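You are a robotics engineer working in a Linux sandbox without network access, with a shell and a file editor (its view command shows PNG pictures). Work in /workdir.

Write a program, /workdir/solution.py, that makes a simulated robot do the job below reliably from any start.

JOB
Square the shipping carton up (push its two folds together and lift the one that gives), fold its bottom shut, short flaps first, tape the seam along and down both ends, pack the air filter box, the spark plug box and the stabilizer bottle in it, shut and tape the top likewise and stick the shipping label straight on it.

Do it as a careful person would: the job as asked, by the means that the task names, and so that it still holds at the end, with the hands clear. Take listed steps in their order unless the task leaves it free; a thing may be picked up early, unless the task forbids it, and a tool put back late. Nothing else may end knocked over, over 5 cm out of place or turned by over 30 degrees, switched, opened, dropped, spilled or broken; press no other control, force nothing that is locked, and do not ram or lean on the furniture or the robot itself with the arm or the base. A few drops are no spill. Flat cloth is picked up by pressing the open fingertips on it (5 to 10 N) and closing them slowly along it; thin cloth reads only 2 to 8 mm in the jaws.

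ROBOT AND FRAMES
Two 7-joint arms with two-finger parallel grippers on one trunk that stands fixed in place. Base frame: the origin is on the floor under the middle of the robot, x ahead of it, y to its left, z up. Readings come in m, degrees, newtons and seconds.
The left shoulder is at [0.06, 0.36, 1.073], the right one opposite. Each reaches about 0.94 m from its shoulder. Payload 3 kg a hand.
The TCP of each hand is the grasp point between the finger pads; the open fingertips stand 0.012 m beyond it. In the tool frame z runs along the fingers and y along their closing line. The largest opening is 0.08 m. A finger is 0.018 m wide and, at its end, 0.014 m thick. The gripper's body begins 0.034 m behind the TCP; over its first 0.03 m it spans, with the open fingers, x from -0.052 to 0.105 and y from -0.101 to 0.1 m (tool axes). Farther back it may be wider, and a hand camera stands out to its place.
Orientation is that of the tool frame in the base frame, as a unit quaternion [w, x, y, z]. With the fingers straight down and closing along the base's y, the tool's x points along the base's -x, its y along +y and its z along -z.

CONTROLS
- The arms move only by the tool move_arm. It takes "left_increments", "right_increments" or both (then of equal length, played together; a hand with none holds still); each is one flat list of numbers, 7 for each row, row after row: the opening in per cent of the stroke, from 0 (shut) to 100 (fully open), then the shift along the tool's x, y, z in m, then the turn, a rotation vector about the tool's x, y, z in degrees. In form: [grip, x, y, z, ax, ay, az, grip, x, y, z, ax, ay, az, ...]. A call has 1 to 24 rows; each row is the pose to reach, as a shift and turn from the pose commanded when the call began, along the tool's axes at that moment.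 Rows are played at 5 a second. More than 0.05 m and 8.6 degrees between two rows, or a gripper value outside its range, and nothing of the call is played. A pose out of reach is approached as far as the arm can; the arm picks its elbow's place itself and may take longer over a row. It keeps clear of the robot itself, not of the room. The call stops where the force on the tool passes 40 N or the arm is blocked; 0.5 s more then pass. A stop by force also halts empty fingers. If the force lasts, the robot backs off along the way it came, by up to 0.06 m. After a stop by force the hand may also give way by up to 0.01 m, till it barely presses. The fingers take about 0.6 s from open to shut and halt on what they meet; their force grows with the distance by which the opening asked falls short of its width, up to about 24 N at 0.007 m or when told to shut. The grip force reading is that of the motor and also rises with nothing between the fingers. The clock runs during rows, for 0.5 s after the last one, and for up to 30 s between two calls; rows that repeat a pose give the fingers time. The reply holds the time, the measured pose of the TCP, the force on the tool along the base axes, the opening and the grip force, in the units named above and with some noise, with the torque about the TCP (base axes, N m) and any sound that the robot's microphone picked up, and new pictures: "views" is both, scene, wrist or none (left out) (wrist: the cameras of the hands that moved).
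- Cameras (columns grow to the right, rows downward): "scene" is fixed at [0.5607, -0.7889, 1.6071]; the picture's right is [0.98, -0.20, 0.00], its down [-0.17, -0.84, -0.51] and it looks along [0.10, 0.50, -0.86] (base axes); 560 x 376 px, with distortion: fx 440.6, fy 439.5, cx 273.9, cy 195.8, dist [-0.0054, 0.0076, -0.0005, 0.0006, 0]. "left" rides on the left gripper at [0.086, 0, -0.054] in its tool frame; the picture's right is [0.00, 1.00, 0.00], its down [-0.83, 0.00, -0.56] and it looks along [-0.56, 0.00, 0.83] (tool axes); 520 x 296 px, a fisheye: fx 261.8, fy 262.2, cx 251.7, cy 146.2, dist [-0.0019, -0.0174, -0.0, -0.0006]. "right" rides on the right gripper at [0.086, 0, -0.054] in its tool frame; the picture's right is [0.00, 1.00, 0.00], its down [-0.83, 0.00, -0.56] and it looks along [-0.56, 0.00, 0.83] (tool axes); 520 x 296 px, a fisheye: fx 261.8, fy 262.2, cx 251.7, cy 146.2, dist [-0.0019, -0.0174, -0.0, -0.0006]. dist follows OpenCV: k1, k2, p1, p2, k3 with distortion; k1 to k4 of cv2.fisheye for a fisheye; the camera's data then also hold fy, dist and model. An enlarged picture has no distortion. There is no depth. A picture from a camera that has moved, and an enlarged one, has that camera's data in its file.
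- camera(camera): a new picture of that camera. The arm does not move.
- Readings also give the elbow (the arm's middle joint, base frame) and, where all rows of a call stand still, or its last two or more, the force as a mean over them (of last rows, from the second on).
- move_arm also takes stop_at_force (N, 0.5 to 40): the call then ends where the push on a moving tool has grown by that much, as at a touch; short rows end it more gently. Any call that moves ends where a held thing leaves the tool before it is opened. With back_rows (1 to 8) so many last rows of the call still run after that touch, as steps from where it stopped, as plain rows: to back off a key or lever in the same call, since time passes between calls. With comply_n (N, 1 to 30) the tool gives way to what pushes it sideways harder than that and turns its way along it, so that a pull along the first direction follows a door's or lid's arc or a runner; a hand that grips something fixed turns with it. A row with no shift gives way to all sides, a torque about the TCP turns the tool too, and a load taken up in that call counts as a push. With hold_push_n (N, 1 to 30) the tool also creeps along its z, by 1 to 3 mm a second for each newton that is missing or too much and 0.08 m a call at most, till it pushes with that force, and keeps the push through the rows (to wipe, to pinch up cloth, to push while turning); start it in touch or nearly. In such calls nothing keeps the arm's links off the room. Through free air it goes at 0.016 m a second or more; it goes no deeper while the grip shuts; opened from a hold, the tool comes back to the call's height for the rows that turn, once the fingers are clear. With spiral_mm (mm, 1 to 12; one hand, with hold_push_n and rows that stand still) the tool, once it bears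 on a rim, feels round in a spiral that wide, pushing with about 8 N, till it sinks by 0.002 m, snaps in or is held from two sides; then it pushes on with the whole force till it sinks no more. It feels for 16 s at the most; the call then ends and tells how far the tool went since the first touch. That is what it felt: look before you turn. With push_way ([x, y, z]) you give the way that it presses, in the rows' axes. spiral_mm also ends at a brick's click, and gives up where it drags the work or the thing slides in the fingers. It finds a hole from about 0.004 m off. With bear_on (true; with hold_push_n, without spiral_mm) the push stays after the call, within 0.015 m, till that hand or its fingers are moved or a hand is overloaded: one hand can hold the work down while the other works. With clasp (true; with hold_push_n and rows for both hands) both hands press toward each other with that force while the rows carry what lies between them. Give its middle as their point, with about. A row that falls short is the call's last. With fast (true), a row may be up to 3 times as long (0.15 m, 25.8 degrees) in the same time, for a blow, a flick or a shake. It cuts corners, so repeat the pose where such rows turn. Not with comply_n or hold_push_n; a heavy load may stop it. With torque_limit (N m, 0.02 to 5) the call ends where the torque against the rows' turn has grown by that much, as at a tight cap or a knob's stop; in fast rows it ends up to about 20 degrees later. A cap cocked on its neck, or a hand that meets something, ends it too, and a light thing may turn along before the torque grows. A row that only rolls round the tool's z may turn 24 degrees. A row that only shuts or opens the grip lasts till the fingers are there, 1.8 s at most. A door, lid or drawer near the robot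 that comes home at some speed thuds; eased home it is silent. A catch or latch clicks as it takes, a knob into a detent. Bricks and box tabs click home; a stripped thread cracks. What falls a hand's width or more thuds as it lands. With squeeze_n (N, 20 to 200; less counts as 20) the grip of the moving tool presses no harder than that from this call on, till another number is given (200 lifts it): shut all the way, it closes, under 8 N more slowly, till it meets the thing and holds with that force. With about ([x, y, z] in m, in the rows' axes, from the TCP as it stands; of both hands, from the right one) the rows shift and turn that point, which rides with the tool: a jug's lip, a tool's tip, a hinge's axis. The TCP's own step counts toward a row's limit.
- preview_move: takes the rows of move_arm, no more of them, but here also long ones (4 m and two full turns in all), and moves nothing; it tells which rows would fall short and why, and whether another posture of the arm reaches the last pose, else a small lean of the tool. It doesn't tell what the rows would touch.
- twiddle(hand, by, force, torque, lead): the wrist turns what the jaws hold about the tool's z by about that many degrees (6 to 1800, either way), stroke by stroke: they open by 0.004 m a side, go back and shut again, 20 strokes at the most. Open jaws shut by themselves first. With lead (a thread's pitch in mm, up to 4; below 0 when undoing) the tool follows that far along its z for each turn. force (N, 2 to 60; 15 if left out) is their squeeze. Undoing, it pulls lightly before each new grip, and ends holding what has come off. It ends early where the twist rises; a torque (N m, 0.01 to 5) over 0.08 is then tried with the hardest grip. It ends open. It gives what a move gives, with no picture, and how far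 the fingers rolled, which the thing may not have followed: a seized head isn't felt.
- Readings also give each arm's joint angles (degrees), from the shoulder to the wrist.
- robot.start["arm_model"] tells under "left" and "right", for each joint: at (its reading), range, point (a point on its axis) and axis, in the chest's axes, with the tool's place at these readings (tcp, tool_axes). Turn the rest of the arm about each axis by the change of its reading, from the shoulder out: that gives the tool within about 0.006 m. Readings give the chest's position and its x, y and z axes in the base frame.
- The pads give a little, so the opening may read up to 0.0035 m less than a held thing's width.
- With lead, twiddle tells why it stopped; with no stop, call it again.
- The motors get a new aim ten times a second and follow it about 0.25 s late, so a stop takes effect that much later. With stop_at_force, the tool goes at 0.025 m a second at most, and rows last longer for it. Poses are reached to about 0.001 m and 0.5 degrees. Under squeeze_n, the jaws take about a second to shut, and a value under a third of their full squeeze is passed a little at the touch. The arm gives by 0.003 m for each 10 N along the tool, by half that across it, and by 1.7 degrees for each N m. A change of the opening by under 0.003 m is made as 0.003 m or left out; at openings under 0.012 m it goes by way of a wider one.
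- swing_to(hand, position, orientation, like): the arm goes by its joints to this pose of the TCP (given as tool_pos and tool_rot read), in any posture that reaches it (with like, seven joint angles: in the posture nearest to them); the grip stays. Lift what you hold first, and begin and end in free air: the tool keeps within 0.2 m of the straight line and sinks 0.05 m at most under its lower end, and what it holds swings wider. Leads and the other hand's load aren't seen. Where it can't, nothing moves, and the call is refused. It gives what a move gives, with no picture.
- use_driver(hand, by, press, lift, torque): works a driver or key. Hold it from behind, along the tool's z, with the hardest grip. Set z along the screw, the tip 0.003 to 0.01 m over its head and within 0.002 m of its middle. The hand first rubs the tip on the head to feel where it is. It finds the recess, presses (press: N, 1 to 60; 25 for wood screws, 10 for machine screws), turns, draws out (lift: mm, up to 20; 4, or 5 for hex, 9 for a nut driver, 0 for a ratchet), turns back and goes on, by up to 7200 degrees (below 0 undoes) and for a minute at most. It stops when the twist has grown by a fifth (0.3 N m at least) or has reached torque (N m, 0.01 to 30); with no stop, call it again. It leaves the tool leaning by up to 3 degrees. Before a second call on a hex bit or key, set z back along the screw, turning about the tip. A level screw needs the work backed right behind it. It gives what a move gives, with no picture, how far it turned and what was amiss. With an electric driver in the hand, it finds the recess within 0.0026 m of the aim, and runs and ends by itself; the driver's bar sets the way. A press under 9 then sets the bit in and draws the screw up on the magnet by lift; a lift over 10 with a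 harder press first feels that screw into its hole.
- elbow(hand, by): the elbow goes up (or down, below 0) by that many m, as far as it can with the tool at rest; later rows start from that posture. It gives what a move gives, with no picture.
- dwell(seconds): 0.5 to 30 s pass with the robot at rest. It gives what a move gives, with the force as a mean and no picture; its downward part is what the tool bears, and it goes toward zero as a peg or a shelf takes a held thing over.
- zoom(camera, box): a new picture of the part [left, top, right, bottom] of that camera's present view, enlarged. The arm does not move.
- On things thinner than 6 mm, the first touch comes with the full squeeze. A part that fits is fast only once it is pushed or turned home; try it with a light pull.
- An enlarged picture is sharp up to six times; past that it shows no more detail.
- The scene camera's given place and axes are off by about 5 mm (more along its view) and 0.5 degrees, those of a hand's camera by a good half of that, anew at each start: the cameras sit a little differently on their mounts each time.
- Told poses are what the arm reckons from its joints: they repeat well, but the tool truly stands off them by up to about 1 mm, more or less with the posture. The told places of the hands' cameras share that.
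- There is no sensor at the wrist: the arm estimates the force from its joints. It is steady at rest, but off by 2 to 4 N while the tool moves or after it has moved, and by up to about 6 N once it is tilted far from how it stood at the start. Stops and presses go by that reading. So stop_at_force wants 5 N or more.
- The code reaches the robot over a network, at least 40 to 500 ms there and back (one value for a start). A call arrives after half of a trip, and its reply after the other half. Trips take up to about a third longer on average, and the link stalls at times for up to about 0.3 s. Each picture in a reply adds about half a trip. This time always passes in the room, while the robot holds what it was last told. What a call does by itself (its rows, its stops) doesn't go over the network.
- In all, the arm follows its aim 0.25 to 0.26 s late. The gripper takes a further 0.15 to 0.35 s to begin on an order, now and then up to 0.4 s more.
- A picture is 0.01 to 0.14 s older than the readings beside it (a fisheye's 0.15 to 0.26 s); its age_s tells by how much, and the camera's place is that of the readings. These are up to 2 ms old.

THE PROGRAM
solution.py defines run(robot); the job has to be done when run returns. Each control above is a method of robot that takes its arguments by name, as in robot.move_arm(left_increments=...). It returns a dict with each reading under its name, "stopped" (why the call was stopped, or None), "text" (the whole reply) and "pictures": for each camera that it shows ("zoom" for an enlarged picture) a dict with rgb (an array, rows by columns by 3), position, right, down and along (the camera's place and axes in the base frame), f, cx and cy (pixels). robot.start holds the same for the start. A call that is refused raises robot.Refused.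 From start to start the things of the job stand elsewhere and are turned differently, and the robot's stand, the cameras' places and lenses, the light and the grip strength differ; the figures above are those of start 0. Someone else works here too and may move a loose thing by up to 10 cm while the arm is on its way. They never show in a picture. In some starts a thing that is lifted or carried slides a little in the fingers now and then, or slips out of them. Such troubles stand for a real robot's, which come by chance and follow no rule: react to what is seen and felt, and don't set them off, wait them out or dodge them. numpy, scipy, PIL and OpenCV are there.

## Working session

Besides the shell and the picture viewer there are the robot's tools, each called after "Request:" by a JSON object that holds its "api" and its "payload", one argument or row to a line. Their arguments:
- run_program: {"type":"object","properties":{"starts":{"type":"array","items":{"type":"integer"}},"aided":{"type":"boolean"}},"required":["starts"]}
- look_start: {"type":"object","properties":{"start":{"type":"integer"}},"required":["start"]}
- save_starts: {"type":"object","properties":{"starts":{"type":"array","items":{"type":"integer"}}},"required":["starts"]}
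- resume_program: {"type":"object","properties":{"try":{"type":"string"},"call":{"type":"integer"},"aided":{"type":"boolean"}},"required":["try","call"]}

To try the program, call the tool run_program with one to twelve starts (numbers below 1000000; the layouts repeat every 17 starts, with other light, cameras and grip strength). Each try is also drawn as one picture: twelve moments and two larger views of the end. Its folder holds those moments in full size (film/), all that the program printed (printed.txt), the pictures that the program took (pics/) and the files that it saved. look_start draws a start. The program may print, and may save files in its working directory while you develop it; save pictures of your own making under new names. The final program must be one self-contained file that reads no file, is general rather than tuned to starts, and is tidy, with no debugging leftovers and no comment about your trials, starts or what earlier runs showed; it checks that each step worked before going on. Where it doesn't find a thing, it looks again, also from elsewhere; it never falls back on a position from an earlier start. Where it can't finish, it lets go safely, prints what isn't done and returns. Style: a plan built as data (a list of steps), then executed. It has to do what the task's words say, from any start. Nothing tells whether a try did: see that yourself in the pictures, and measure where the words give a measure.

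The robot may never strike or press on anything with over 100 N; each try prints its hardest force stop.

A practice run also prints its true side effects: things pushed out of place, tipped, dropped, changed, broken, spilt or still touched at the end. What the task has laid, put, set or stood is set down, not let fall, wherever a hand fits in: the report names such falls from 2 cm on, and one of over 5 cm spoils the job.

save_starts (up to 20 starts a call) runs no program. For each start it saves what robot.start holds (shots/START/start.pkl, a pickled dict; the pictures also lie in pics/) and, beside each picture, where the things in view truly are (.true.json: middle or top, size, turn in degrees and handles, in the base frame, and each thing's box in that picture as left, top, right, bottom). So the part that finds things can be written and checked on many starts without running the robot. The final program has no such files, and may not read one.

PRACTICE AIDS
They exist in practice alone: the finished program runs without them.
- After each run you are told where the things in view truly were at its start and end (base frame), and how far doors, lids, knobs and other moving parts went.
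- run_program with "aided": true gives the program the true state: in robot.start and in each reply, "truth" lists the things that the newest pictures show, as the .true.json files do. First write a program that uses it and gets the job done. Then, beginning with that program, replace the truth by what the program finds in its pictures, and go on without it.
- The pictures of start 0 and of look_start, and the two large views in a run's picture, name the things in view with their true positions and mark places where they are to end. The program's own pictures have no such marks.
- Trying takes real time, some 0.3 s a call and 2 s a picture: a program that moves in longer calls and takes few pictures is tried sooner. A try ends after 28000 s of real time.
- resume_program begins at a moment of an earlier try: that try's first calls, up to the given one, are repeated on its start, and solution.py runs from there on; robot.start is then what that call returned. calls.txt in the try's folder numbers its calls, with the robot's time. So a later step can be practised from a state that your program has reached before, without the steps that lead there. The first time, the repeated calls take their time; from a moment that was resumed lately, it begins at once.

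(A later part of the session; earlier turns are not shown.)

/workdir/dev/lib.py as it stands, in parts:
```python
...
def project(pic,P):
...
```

Request:
{"api": "run_program", "payload": {
  "starts": [0,4,8,13],
  "aided": true
}}

```text
start 0: the program ran to its end; ended at 38 s after 17 calls; force stops 0; side effects: none; picture: runs/069_start0/film.png
truly, at the start (base frame, m): shipping carton middle [0.63, -0.319, 0.742], turned -74.0 degrees; air filter box middle [0.607, -0.07, 0.756], turned -45.0 degrees; shipping carton inside top [0.587, -0.332, 0.818], turned -74.0 degrees; spark plug box middle [0.814, -0.211, 0.753], turned -126.0 degrees; stabilizer bottle middle [0.684, 0.096, 0.779], turned -14.0 degrees; shipping label middle [0.725, -0.084, 0.815], turned -94.0 degrees; shipping carton back bottom flap middle [0.586, -0.488, 0.751], turned to 0.0 degrees (shut 90.0, open 0.0); shipping carton front bottom flap middle [0.544, -0.344, 0.742], turned to 0.0 degrees (shut 90.0, open 0.0); shipping carton left bottom flap middle [0.538, -0.309, 0.748], turned to 0.0 degrees (shut 90.0, open 0.0); label feeder middle [0.751, -0.086, 0.777], turned -94.0 degrees; shipping carton back wall middle [0.671, -0.463, 0.751], turned to 178.0 degrees (shut 90.0, open 0.0); shipping carton left wall middle [0.62, -0.286, 0.748], turned to 2.0 degrees (shut 90.0, open 0.0); shipping carton back top flap middle [0.757, -0.439, 0.751], turned to 0.0 degrees (shut 90.0, open 0.0); shipping carton front top flap middle [0.715, -0.295, 0.742], turned to 0.0 degrees (shut 90.0, open 0.0); shipping carton left top flap middle [0.702, -0.262, 0.748], turned to 0.0 degrees (shut 90.0, open 0.0)
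truly, at the end (base frame, m): shipping carton middle [0.63, -0.319, 0.742], turned -74.0 degrees; air filter box middle [0.607, -0.07, 0.756], turned -45.0 degrees; shipping carton inside top [0.587, -0.332, 0.818], turned -74.0 degrees; spark plug box middle [0.814, -0.211, 0.753], turned -126.0 degrees; stabilizer bottle middle [0.684, 0.096, 0.779], turned -14.0 degrees; shipping label middle [0.725, -0.084, 0.815], turned -94.0 degrees; label feeder middle [0.751, -0.086, 0.777], turned -94.0 degrees; shipping carton back bottom flap middle [0.586, -0.488, 0.751], turned to 0.0 degrees (shut 90.0, open 0.0); shipping carton left top flap middle [0.702, -0.262, 0.748], turned to 0.0 degrees (shut 90.0, open 0.0); shipping carton left wall middle [0.62, -0.286, 0.748], turned to 2.0 degrees (shut 90.0, open 0.0); shipping carton back wall middle [0.671, -0.463, 0.751], turned to 178.0 degrees (shut 90.0, open 0.0); shipping carton front top flap middle [0.715, -0.295, 0.742], turned to 0.0 degrees (shut 90.0, open 0.0)
truly, parts that move: shipping carton back bottom flap turns from 90 (shut) to 0 (open) degrees: 0 at the start, 0 to 0 on the way, 0 at the end; shipping carton front bottom flap turns from 90 (shut) to 0 (open) degrees: 0 at the start, 0 to 0 on the way, 0 at the end; shipping carton left bottom flap turns from 90 (shut) to 0 (open) degrees: 0 at the start, 0 to 0 on the way, 0 at the end; shipping carton back wall turns from 90 (shut) to 0 (open) degrees: 178 at the start, 178 to 178 on the way, 178 at the end; shipping carton left wall turns from 90 (shut) to 0 (open) degrees: 2 at the start, 2 to 2 on the way, 2 at the end; shipping carton back top flap turns from 90 (shut) to 0 (open) degrees: 0 at the start, 0 to 0 on the way, 0 at the end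; shipping carton front top flap turns from 90 (shut) to 0 (open) degrees: 0 at the start, 0 to 0 on the way, 0 at the end; shipping carton left top flap turns from 90 (shut) to 0 (open) degrees: 0 at the start, 0 to 0 on the way, 0 at the end
right t=6 | l e[-1. -0. -0.] 0.0 F[ 3.  0. -1.] g80.0 q[ 10 -35 -18 149 -11  65   0] | r e[-0.  0.  1.] 0.0 F[-1.  2. -1.] g80.0 q[ -6 -14   9 132   2  61   2]
right t=10 | l e[-1. -0. -0.] 0.0 F[ 3.  1. -1.] g80.0 q[ 10 -35 -18 149 -11  65   0] | r e[ 0. -0.  0.] 0.3 F[ 0. -0. -0.] g80.0 q[  3  15  18 107  -5  58  94]
right t=17 | l e[-1. -0. -0.] 0.0 F[ 3.  0. -2.] g80.0 q[ 10 -35 -18 149 -11  65   0] | r e[-0.  0. -0.] 0.2 F[0. 1. 0.] g80.0 q[-32  20  20 101  -7  61 -80]
right t=21 | l e[-1. -0. -0.] 0.0 F[ 3.  0. -2.] g80.0 q[ 10 -35 -18 149 -11  65   0] | r e[-0.  1. -0.] 0.2 F[-1.  1. -2.] g80.0 q[-29  12  10 114  -2  54 -18]
left t=29 | l e[-0.  0.  0.] 0.2 F[-1.  0. -0.] g80.0 q[42 47 12 55 -9 79 68] | r e[ 0.  1. -0.] 0.3 F[-1. -0.  0.] g80.0 q[-36 -18   0 137   0  61 -36]
left t=34 | l e[-0.  0.  0.] 0.3 F[ 0. -0.  0.] g80.0 q[ 18  39  25  73 -16  72 -37] | r e[ 1.  1. -0.] 0.3 F[-1. -0. -1.] g80.0 q[-36 -18   0 137   0  61 -36]
left t=38 | l e[ 0.  0. -1.] 0.2 F[ 2. -0.  2.] g80.0 q[ 16  22  12 100  -5  59  31] | r e[ 0.  1. -0.] 0.3 F[-2.  1. -0.] g80.0 q[-36 -18   0 137   0  61 -36]

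start 4: the program ran to its end; ended at 46 s after 17 calls; force stops 0; side effects: none; picture: runs/069_start4/film.png
truly, at the start (base frame, m): shipping carton middle [0.713, -0.357, 0.742], turned -77.0 degrees; air filter box middle [0.696, -0.135, 0.756], turned 172.0 degrees; shipping carton inside top [0.669, -0.367, 0.818], turned -77.0 degrees; spark plug box middle [0.712, 0.063, 0.753], turned 16.0 degrees; stabilizer bottle middle [0.631, -0.03, 0.779], turned -91.0 degrees; shipping label middle [0.829, -0.072, 0.815], turned -114.0 degrees; shipping carton back bottom flap middle [0.66, -0.523, 0.751], turned to 0.0 degrees (shut 90.0, open 0.0); shipping carton front bottom flap middle [0.626, -0.377, 0.742], turned to 0.0 degrees (shut 90.0, open 0.0); shipping carton left bottom flap middle [0.622, -0.341, 0.748], turned to 0.0 degrees (shut 90.0, open 0.0); shipping carton right bottom flap middle [0.672, -0.556, 0.744], turned to -0.0 degrees (shut 90.0, open 0.0); shipping carton back wall middle [0.747, -0.503, 0.751], turned to 178.0 degrees (shut 90.0, open 0.0); shipping carton left wall middle [0.705, -0.322, 0.748], turned to 2.0 degrees (shut 90.0, open 0.0); shipping carton right wall middle [0.754, -0.537, 0.744], turned to 2.0 degrees (shut 90.0, open 0.0)
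truly, at the end (base frame, m): shipping carton middle [0.713, -0.357, 0.742], turned -77.0 degrees; air filter box middle [0.696, -0.135, 0.756], turned 172.0 degrees; shipping carton inside top [0.669, -0.367, 0.818], turned -77.0 degrees; spark plug box middle [0.712, 0.063, 0.753], turned 16.0 degrees; stabilizer bottle middle [0.631, -0.03, 0.779], turned -91.0 degrees; shipping label middle [0.829, -0.072, 0.815], turned -114.0 degrees; label feeder middle [0.852, -0.082, 0.777], turned -114.0 degrees; shipping carton back bottom flap middle [0.66, -0.523, 0.751], turned to 0.0 degrees (shut 90.0, open 0.0); shipping carton right bottom flap middle [0.672, -0.556, 0.744], turned to -0.0 degrees (shut 90.0, open 0.0); pawl block middle [0.69, 0.415, 0.748], turned -90.0 degrees
truly, parts that move: shipping carton back bottom flap turns from 90 (shut) to 0 (open) degrees: 0 at the start, 0 to 0 on the way, 0 at the end; shipping carton front bottom flap turns from 90 (shut) to 0 (open) degrees: 0 at the start, 0 to 0 on the way, 0 at the end; shipping carton left bottom flap turns from 90 (shut) to 0 (open) degrees: 0 at the start, 0 to 0 on the way, 0 at the end; shipping carton right bottom flap turns from 90 (shut) to 0 (open) degrees: -0 at the start, -0 to -0 on the way, -0 at the end; shipping carton back wall turns from 90 (shut) to 0 (open) degrees: 178 at the start, 178 to 178 on the way, 178 at the end; shipping carton left wall turns from 90 (shut) to 0 (open) degrees: 2 at the start, 2 to 2 on the way, 2 at the end; shipping carton right wall turns from 90 (shut) to 0 (open) degrees: 2 at the start, 2 to 2 on the way, 2 at the end; shipping carton left top flap turns from 90 (shut) to 0 (open) degrees: 0 at the start, 0 to 0 on the way, 0 at the end
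right t=7 | l e[-0. -1.  0.] 0.1 F[-0. -0. -1.] g80.0 q[ 11 -35 -18 149 -12  65   1] | r e[0. 1. 0.] 0.0 F[ 0. -0. -1.] g80.0 q[ -9 -14  12 132   3  61   1]
right t=12 | l e[-0. -1.  0.] 0.1 F[ 1. -0. -1.] g80.0 q[ 11 -35 -18 149 -12  65   1] | r e[ 0. -0. -0.] 0.2 F[ 1.  0. -0.] g80.0 q[  1  16  20 107  -6  59  94]
right t=20 | l e[-0. -0.  0.] 0.1 F[ 1.  1. -1.] g80.0 q[ 11 -35 -18 149 -12  65   1] | r e[-0. -0. -0.] 0.1 F[ 2. -0. -2.] g80.0 q[-35  20  23 101  -9  61 -79]
right t=25 | l e[-0. -0.  0.] 0.1 F[ 0.  1. -1.] g80.0 q[ 11 -35 -18 149 -12  65   1] | r e[ 0.  0. -0.] 0.3 F[-0.  0.  2.] g80.0 q[-32  12  12 114  -3  54 -18]
left t=34 | l e[-0.  0.  0.] 0.2 F[ 1.  0. -0.] g80.0 q[44 46  9 56 -7 78 67] | r e[-0.  0.  0.] 0.3 F[-1. -0. -1.] g80.0 q[-41 -18   5 137   2  61 -38]
left t=40 | l e[0. 0. 0.] 0.2 F[ 0. -0.  1.] g80.0 q[ 20  38  22  72 -14  72 -38] | r e[-0.  0.  0.] 0.3 F[1. 1. 0.] g80.0 q[-41 -18   5 137   2  61 -38]
left t=45 | l e[-0. -1.  0.] 0.1 F[2. 1. 1.] g80.0 q[ 19  22   9 100  -4  59  30] | r e[-0.  0.  0.] 0.3 F[0. 1. 0.] g80.0 q[-41 -18   5 137   2  61 -38]

start 8: the program ran to its end; ended at 36 s after 17 calls; force stops 0; side effects: none; picture: runs/069_start8/film.png
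truly, at the start (base frame, m): shipping carton middle [0.682, -0.176, 0.742], turned -83.0 degrees; air filter box middle [0.781, 0.136, 0.756], turned 147.0 degrees; shipping carton inside top [0.638, -0.182, 0.818], turned -83.0 degrees; spark plug box middle [0.687, 0.017, 0.753], turned -120.0 degrees; stabilizer bottle middle [0.896, 0.199, 0.779], turned -169.0 degrees; shipping label middle [0.902, 0.042, 0.815], turned -87.0 degrees; shipping carton back bottom flap middle [0.612, -0.336, 0.751], turned to 0.0 degrees (shut 90.0, open 0.0); shipping carton right bottom flap middle [0.62, -0.37, 0.744], turned to -0.0 degrees (shut 90.0, open 0.0); shipping carton back wall middle [0.7, -0.325, 0.751], turned to 178.0 degrees (shut 90.0, open 0.0); shipping carton right wall middle [0.704, -0.36, 0.744], turned to 2.0 degrees (shut 90.0, open 0.0); shipping carton front bottom flap middle [0.594, -0.187, 0.742], turned to 0.0 degrees (shut 90.0, open 0.0); shipping carton left bottom flap middle [0.594, -0.152, 0.748], turned to 0.0 degrees (shut 90.0, open 0.0); shipping carton back top flap middle [0.788, -0.314, 0.751], turned to 0.0 degrees (shut 90.0, open 0.0); shipping carton right top flap middle [0.789, -0.35, 0.744], turned to -0.0 degrees (shut 90.0, open 0.0); shipping carton left wall middle [0.678, -0.141, 0.748], turned to 2.0 degrees (shut 90.0, open 0.0)
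truly, at the end (base frame, m): shipping carton middle [0.682, -0.176, 0.742], turned -83.0 degrees; air filter box middle [0.781, 0.136, 0.756], turned 147.0 degrees; shipping carton inside top [0.638, -0.182, 0.818], turned -83.0 degrees; spark plug box middle [0.687, 0.017, 0.753], turned -120.0 degrees; stabilizer bottle middle [0.896, 0.199, 0.779], turned -169.0 degrees; shipping label middle [0.902, 0.042, 0.815], turned -87.0 degrees; shipping carton left wall middle [0.678, -0.141, 0.748], turned to 2.0 degrees (shut 90.0, open 0.0); shipping carton left bottom flap middle [0.594, -0.152, 0.748], turned to 0.0 degrees (shut 90.0, open 0.0); shipping carton left top flap middle [0.762, -0.131, 0.748], turned to 0.0 degrees (shut 90.0, open 0.0); shipping carton front bottom flap middle [0.594, -0.187, 0.742], turned to 0.0 degrees (shut 90.0, open 0.0); shipping carton front top flap middle [0.77, -0.166, 0.742], turned to 0.0 degrees (shut 90.0, open 0.0); label feeder middle [0.928, 0.043, 0.777], turned -87.0 degrees
truly, parts that move: shipping carton back bottom flap turns from 90 (shut) to 0 (open) degrees: 0 at the start, 0 to 0 on the way, 0 at the end; shipping carton right bottom flap turns from 90 (shut) to 0 (open) degrees: -0 at the start, -0 to -0 on the way, -0 at the end; shipping carton back wall turns from 90 (shut) to 0 (open) degrees: 178 at the start, 178 to 178 on the way, 178 at the end; shipping carton right wall turns from 90 (shut) to 0 (open) degrees: 2 at the start, 2 to 2 on the way, 2 at the end; shipping carton front bottom flap turns from 90 (shut) to 0 (open) degrees: 0 at the start, 0 to 0 on the way, 0 at the end; shipping carton left bottom flap turns from 90 (shut) to 0 (open) degrees: 0 at the start, 0 to 0 on the way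, 0 at the end; shipping carton back top flap turns from 90 (shut) to 0 (open) degrees: 0 at the start, 0 to 0 on the way, 0 at the end; shipping carton right top flap turns from 90 (shut) to 0 (open) degrees: -0 at the start, -0 to -0 on the way, -0 at the end
right t=5 | l e[-0. -0.  0.] 0.2 F[1. 0. 1.] g80.1 q[  5 -34 -14 149  -8  64  -2] | r e[0. 0. 0.] 0.0 F[-2.  0. -1.] g80.1 q[  2 -14   2 132   0  61   3]
right t=9 | l e[-0. -0.  0.] 0.2 F[0. 1. 1.] g80.1 q[  5 -34 -13 149  -8  64  -2] | r e[-0.  0. -0.] 0.3 F[-1. -1.  0.] g80.1 q[ 10  15  11 107  -3  59  92]
right t=15 | l e[-0.  0.  0.] 0.2 F[0. 1. 0.] g80.1 q[  5 -34 -14 149  -8  64  -3] | r e[ 0.  0. -0.] 0.2 F[-1.  0.  1.] g80.1 q[-23  19  10 101  -3  60 -82]
right t=19 | l e[-0.  0.  0.] 0.2 F[1. 1. 1.] g80.1 q[  5 -34 -14 149  -8  64  -3] | r e[0. 0. 0.] 0.4 F[-1.  0. -1.] g80.1 q[-20  12   0 114   0  54 -20]
left t=28 | l e[-0.  0.  0.] 0.3 F[0. 2. 2.] g80.1 q[ 40  47  16  56 -12  79  69] | r e[0. 1. 0.] 0.4 F[-1.  1. -1.] g80.1 q[-27 -18  -8 137  -3  62 -34]
left t=32 | l e[ 0.  0. -0.] 0.2 F[1. 1. 1.] g80.1 q[ 15  40  29  72 -19  72 -36] | r e[0. 0. 0.] 0.4 F[-2.  0. -1.] g80.1 q[-27 -18  -8 137  -3  62 -34]
left t=36 | l e[-0.  0.  0.] 0.3 F[0. 2. 0.] g80.1 q[ 13  22  16 100  -7  59  32] | r e[0. 0. 0.] 0.4 F[-2.  1. -0.] g80.1 q[-27 -18  -8 137  -3  62 -34]

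start 13: the program ran to its end; ended at 39 s after 17 calls; force stops 0; side effects: none; picture: runs/069_start13/film.png
truly, at the start (base frame, m): air filter box middle [0.641, 0.086, 0.756], turned 139.0 degrees; shipping carton inside top [0.688, -0.18, 0.818], turned -116.0 degrees; spark plug box middle [0.743, 0.155, 0.753], turned 82.0 degrees; stabilizer bottle middle [0.605, 0.204, 0.779], turned 166.0 degrees; shipping label middle [0.903, 0.078, 0.815], turned -116.0 degrees; shipping carton back bottom flap middle [0.584, -0.296, 0.751], turned to 0.0 degrees (shut 90.0, open 0.0); shipping carton right bottom flap middle [0.572, -0.329, 0.744], turned to -0.0 degrees (shut 90.0, open 0.0); shipping carton back wall middle [0.664, -0.334, 0.751], turned to 178.0 degrees (shut 90.0, open 0.0); shipping carton right wall middle [0.648, -0.366, 0.744], turned to 2.0 degrees (shut 90.0, open 0.0); shipping carton front bottom flap middle [0.649, -0.161, 0.742], turned to 0.0 degrees (shut 90.0, open 0.0); shipping carton left bottom flap middle [0.667, -0.131, 0.748], turned to 0.0 degrees (shut 90.0, open 0.0)
truly, at the end (base frame, m): shipping carton middle [0.729, -0.199, 0.742], turned -116.0 degrees; air filter box middle [0.641, 0.086, 0.756], turned 139.0 degrees; shipping carton inside top [0.688, -0.18, 0.818], turned -116.0 degrees; spark plug box middle [0.743, 0.155, 0.753], turned 82.0 degrees; stabilizer bottle middle [0.605, 0.204, 0.779], turned 166.0 degrees; shipping label middle [0.903, 0.078, 0.815], turned -116.0 degrees; shipping carton left bottom flap middle [0.667, -0.131, 0.748], turned to 0.0 degrees (shut 90.0, open 0.0); shipping carton front bottom flap middle [0.649, -0.161, 0.742], turned to 0.0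 degrees (shut 90.0, open 0.0); shipping carton left wall middle [0.744, -0.168, 0.748], turned to 2.0 degrees (shut 90.0, open 0.0); label feeder middle [0.926, 0.067, 0.777], turned -116.0 degrees; shipping carton left top flap middle [0.82, -0.205, 0.748], turned to 0.0 degrees (shut 90.0, open 0.0); shipping carton front top flap middle [0.809, -0.238, 0.742], turned to 0.0 degrees (shut 90.0, open 0.0); shipping carton back bottom flap middle [0.584, -0.296, 0.751], turned to 0.0 degrees (shut 90.0, open 0.0)
truly, parts that move: shipping carton back bottom flap turns from 90 (shut) to 0 (open) degrees: 0 at the start, 0 to 0 on the way, 0 at the end; shipping carton right bottom flap turns from 90 (shut) to 0 (open) degrees: -0 at the start, -0 to -0 on the way, -0 at the end; shipping carton back wall turns from 90 (shut) to 0 (open) degrees: 178 at the start, 178 to 178 on the way, 178 at the end; shipping carton right wall turns from 90 (shut) to 0 (open) degrees: 2 at the start, 2 to 2 on the way, 2 at the end; shipping carton front bottom flap turns from 90 (shut) to 0 (open) degrees: 0 at the start, 0 to 0 on the way, 0 at the end; shipping carton left bottom flap turns from 90 (shut) to 0 (open) degrees: 0 at the start, 0 to 0 on the way, 0 at the end; shipping carton back top flap turns from 90 (shut) to 0 (open) degrees: 0 at the start, 0 to 0 on the way, 0 at the end; shipping carton right top flap turns from 90 (shut) to 0 (open) degrees: -0 at the start, -0 to -0 on the way, -0 at the end
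right t=6 | l e[-1. -0.  0.] 0.0 F[ 0. -1.  1.] g80.0 q[ -2 -34  -7 150  -4  64  -6] | r e[ 0. -0. -0.] 0.1 F[-1.  0. -2.] g80.0 q[  3 -13   1 132   0  61   3]
right t=10 | l e[-0.  0.  0.] 0.0 F[ 1. -1. -0.] g80.0 q[ -2 -34  -7 149  -4  64  -6] | r e[-0.  0.  0.] 0.2 F[-1.  0. -1.] g80.0 q[ 11  15  10 107  -3  58  92]
right t=17 | l e[-0.  0.  0.] 0.0 F[ 1. -1. -0.] g80.0 q[ -2 -34  -7 149  -4  64  -6] | r e[0. 0. 1.] 0.2 F[ 1.  1. -0.] g80.0 q[-22  19   9 101  -3  60 -82]
right t=21 | l e[-0.  0.  0.] 0.0 F[-0. -1.  0.] g80.0 q[ -2 -34  -7 149  -4  64  -6] | r e[ 1.  0. -0.] 0.2 F[-0.  1. -1.] g80.0 q[-19  12  -1 114   0  54 -20]
left t=30 | l e[0. 0. 0.] 0.3 F[-0. -1. -1.] g80.0 q[ 38  48  22  55 -16  80  70] | r e[ 1. -1. -0.] 0.2 F[ 0.  0. -2.] g80.0 q[-26 -18  -9 137  -3  61 -33]
left t=35 | l e[0. 0. 0.] 0.3 F[-1. -1. -0.] g80.0 q[ 12  41  34  72 -23  73 -34] | r e[ 1. -0. -0.] 0.2 F[-0.  0. -2.] g80.0 q[-26 -18  -9 137  -3  61 -33]
left t=39 | l e[ 0.  0. -0.] 0.2 F[-1.  1. -0.] g80.0 q[  7  24  24  99 -11  60  34] | r e[ 1. -0. -0.] 0.2 F[-0.  1. -1.] g80.0 q[-26 -18  -9 137  -3  61 -33]
```

```bash
cd /workdir
cat > dev/recs.py <<'E'
import pickle,glob
def recs(run):
    out=[]
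    with open(glob.glob(f'/workdir/runs/{run}*/rec.pkl')[0] if '/' not in run else run,'rb') as f:
        while True:
            try: out.append(pickle.load(f))
            except EOFError: return out
def sheet(ims,cols=3,name='a'):
    import cv2,numpy as np
    h=max(i.shape[0] for i in ims); w=max(i.shape[1] for i in ims)
    ims=[np.pad(i,((0,h-i.shape[0]),(0,w-i.shape[1]),(0,0))) for i in ims]
    ims+=[ims[0]*0]*(-len(ims)%cols)
    cv2.imwrite(f'/workdir/v/{name}.png',np.vstack([np.hstack(ims[i:i+cols]) for i in range(0,len(ims),cols)])[...,::-1])
E
python3 - <<'E'
import sys; sys.path.insert(0,'dev')
from recs import *
R=recs('069_start0'); P=[r for r in R if r['tag']=='pic']
print([ [t['name'] for t in (r['truth']['things'] if isinstance(r['truth'],dict) else r['truth']) if 'carton' not in t['name']] for r in P])
Q=[r for r in recs('069_start8') if r['tag']=='pic']
sheet([r['pic']['rgb'] for r in P+Q[1:4]+Q[5:]])
E
```

```text
[['air filter box', 'spark plug box', 'stabilizer bottle', 'shipping label', 'pawl block', 'label feeder'], ['air filter box', 'spark plug box', 'stabilizer bottle', 'shipping label', 'label feeder', 'pawl block'], ['air filter box', 'spark plug box', 'stabilizer bottle', 'shipping label', 'red tape gun', 'pawl block'], ['air filter box', 'spark plug box', 'stabilizer bottle', 'shipping label', 'red tape gun', 'pawl block'], ['air filter box', 'spark plug box', 'stabilizer bottle', 'shipping label', 'label feeder'], ['air filter box', 'spark plug box', 'stabilizer bottle', 'shipping label', 'label feeder'], ['air filter box', 'spark plug box', 'stabilizer bottle', 'shipping label', 'label feeder']]
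```

View /workdir/v/a.png

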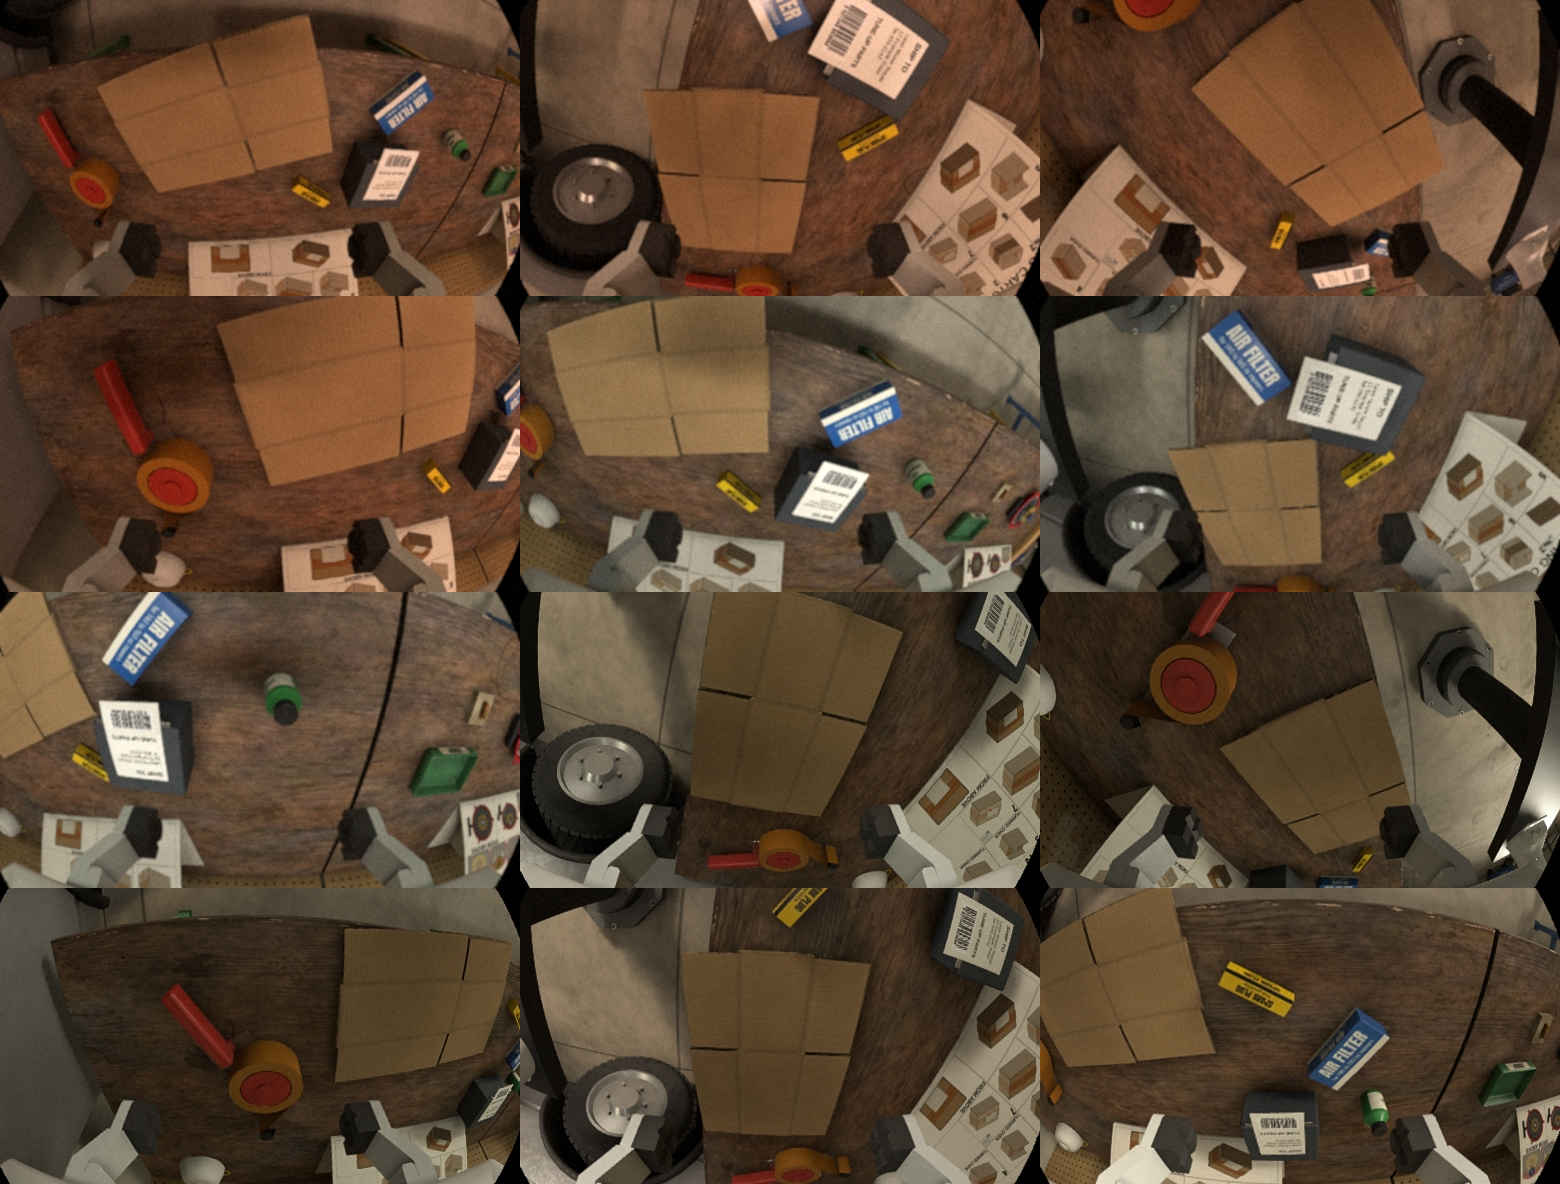

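```bash
cd /workdir && python3 - <<'E'
import sys; sys.path.insert(0,'dev')
from recs import *
from lib import *
ims=[]
def crop(run,i,P,r):
    p=[r for r in recs(run) if r['tag']=='pic'][i]['pic']; u,v=project(p,np.array(P))[0]
    M=np.array([[1,0,0],[0,1,0]],float)*(190/r); M[:,2]=190-M[:,:2]@[u,v]
    im=cv2.warpAffine(p['rgb'],M,(380,380),flags=cv2.INTER_CUBIC); ims.append(np.clip(im*(200/np.percentile(im,98)),0,255).astype(np.uint8))
crop('069_start0',6,[.684,.096,.779],45); crop('069_start8',6,[.896,.199,.779],35); crop('069_start4',6,[.631,-.03,.779],50); crop('069_start13',6,[.605,.204,.779],50)
crop('069_start0',5,[.74,-.084,.8],85); crop('069_start4',4,[.84,-.075,.8],60); crop('069_start8',6,[.915,.042,.8],55); crop('069_start4',5,[.84,-.075,.8],80)
crop('069_start0',3,[.78,-.62,.77],110); crop('069_start8',2,[.76,-.52,.77],100); crop('069_start13',3,[.78,-.56,.77],110); crop('069_start4',6,[.696,-.135,.756],60)
sheet(ims,4)
for run in ('069_start0','069_start4','069_start8','069_start13'):
    T={t['name']:t for r in recs(run) if r['tag']=='pic' for t in (r['truth']['things'] if isinstance(r['truth'],dict) else r['truth'])}
    print(run,[(k,T[k]['centre'],T[k]['size'],T[k]['yaw']) for k in T if 'gun' in k or 'feeder' in k or 'leaf' in k or 'card' in k])
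E
```

```text
069_start0 [('label feeder', [0.751, -0.086, 0.777], [0.12, 0.118, 0.075], -94.0), ('red tape gun', [0.756, -0.693, 0.769], [0.307, 0.125, 0.058], 13.0)]
069_start4 [('label feeder', [0.852, -0.082, 0.777], [0.12, 0.118, 0.075], -114.0), ('red tape gun', [0.834, -0.779, 0.769], [0.307, 0.125, 0.058], 14.0)]
069_start8 [('red tape gun', [0.783, -0.565, 0.769], [0.307, 0.125, 0.058], 33.0), ('label feeder', [0.928, 0.043, 0.777], [0.12, 0.118, 0.075], -87.0)]
069_start13 [('red tape gun', [0.758, -0.609, 0.769], [0.307, 0.125, 0.058], -4.0), ('label feeder', [0.926, 0.067, 0.777], [0.12, 0.118, 0.075], -116.0)]
```

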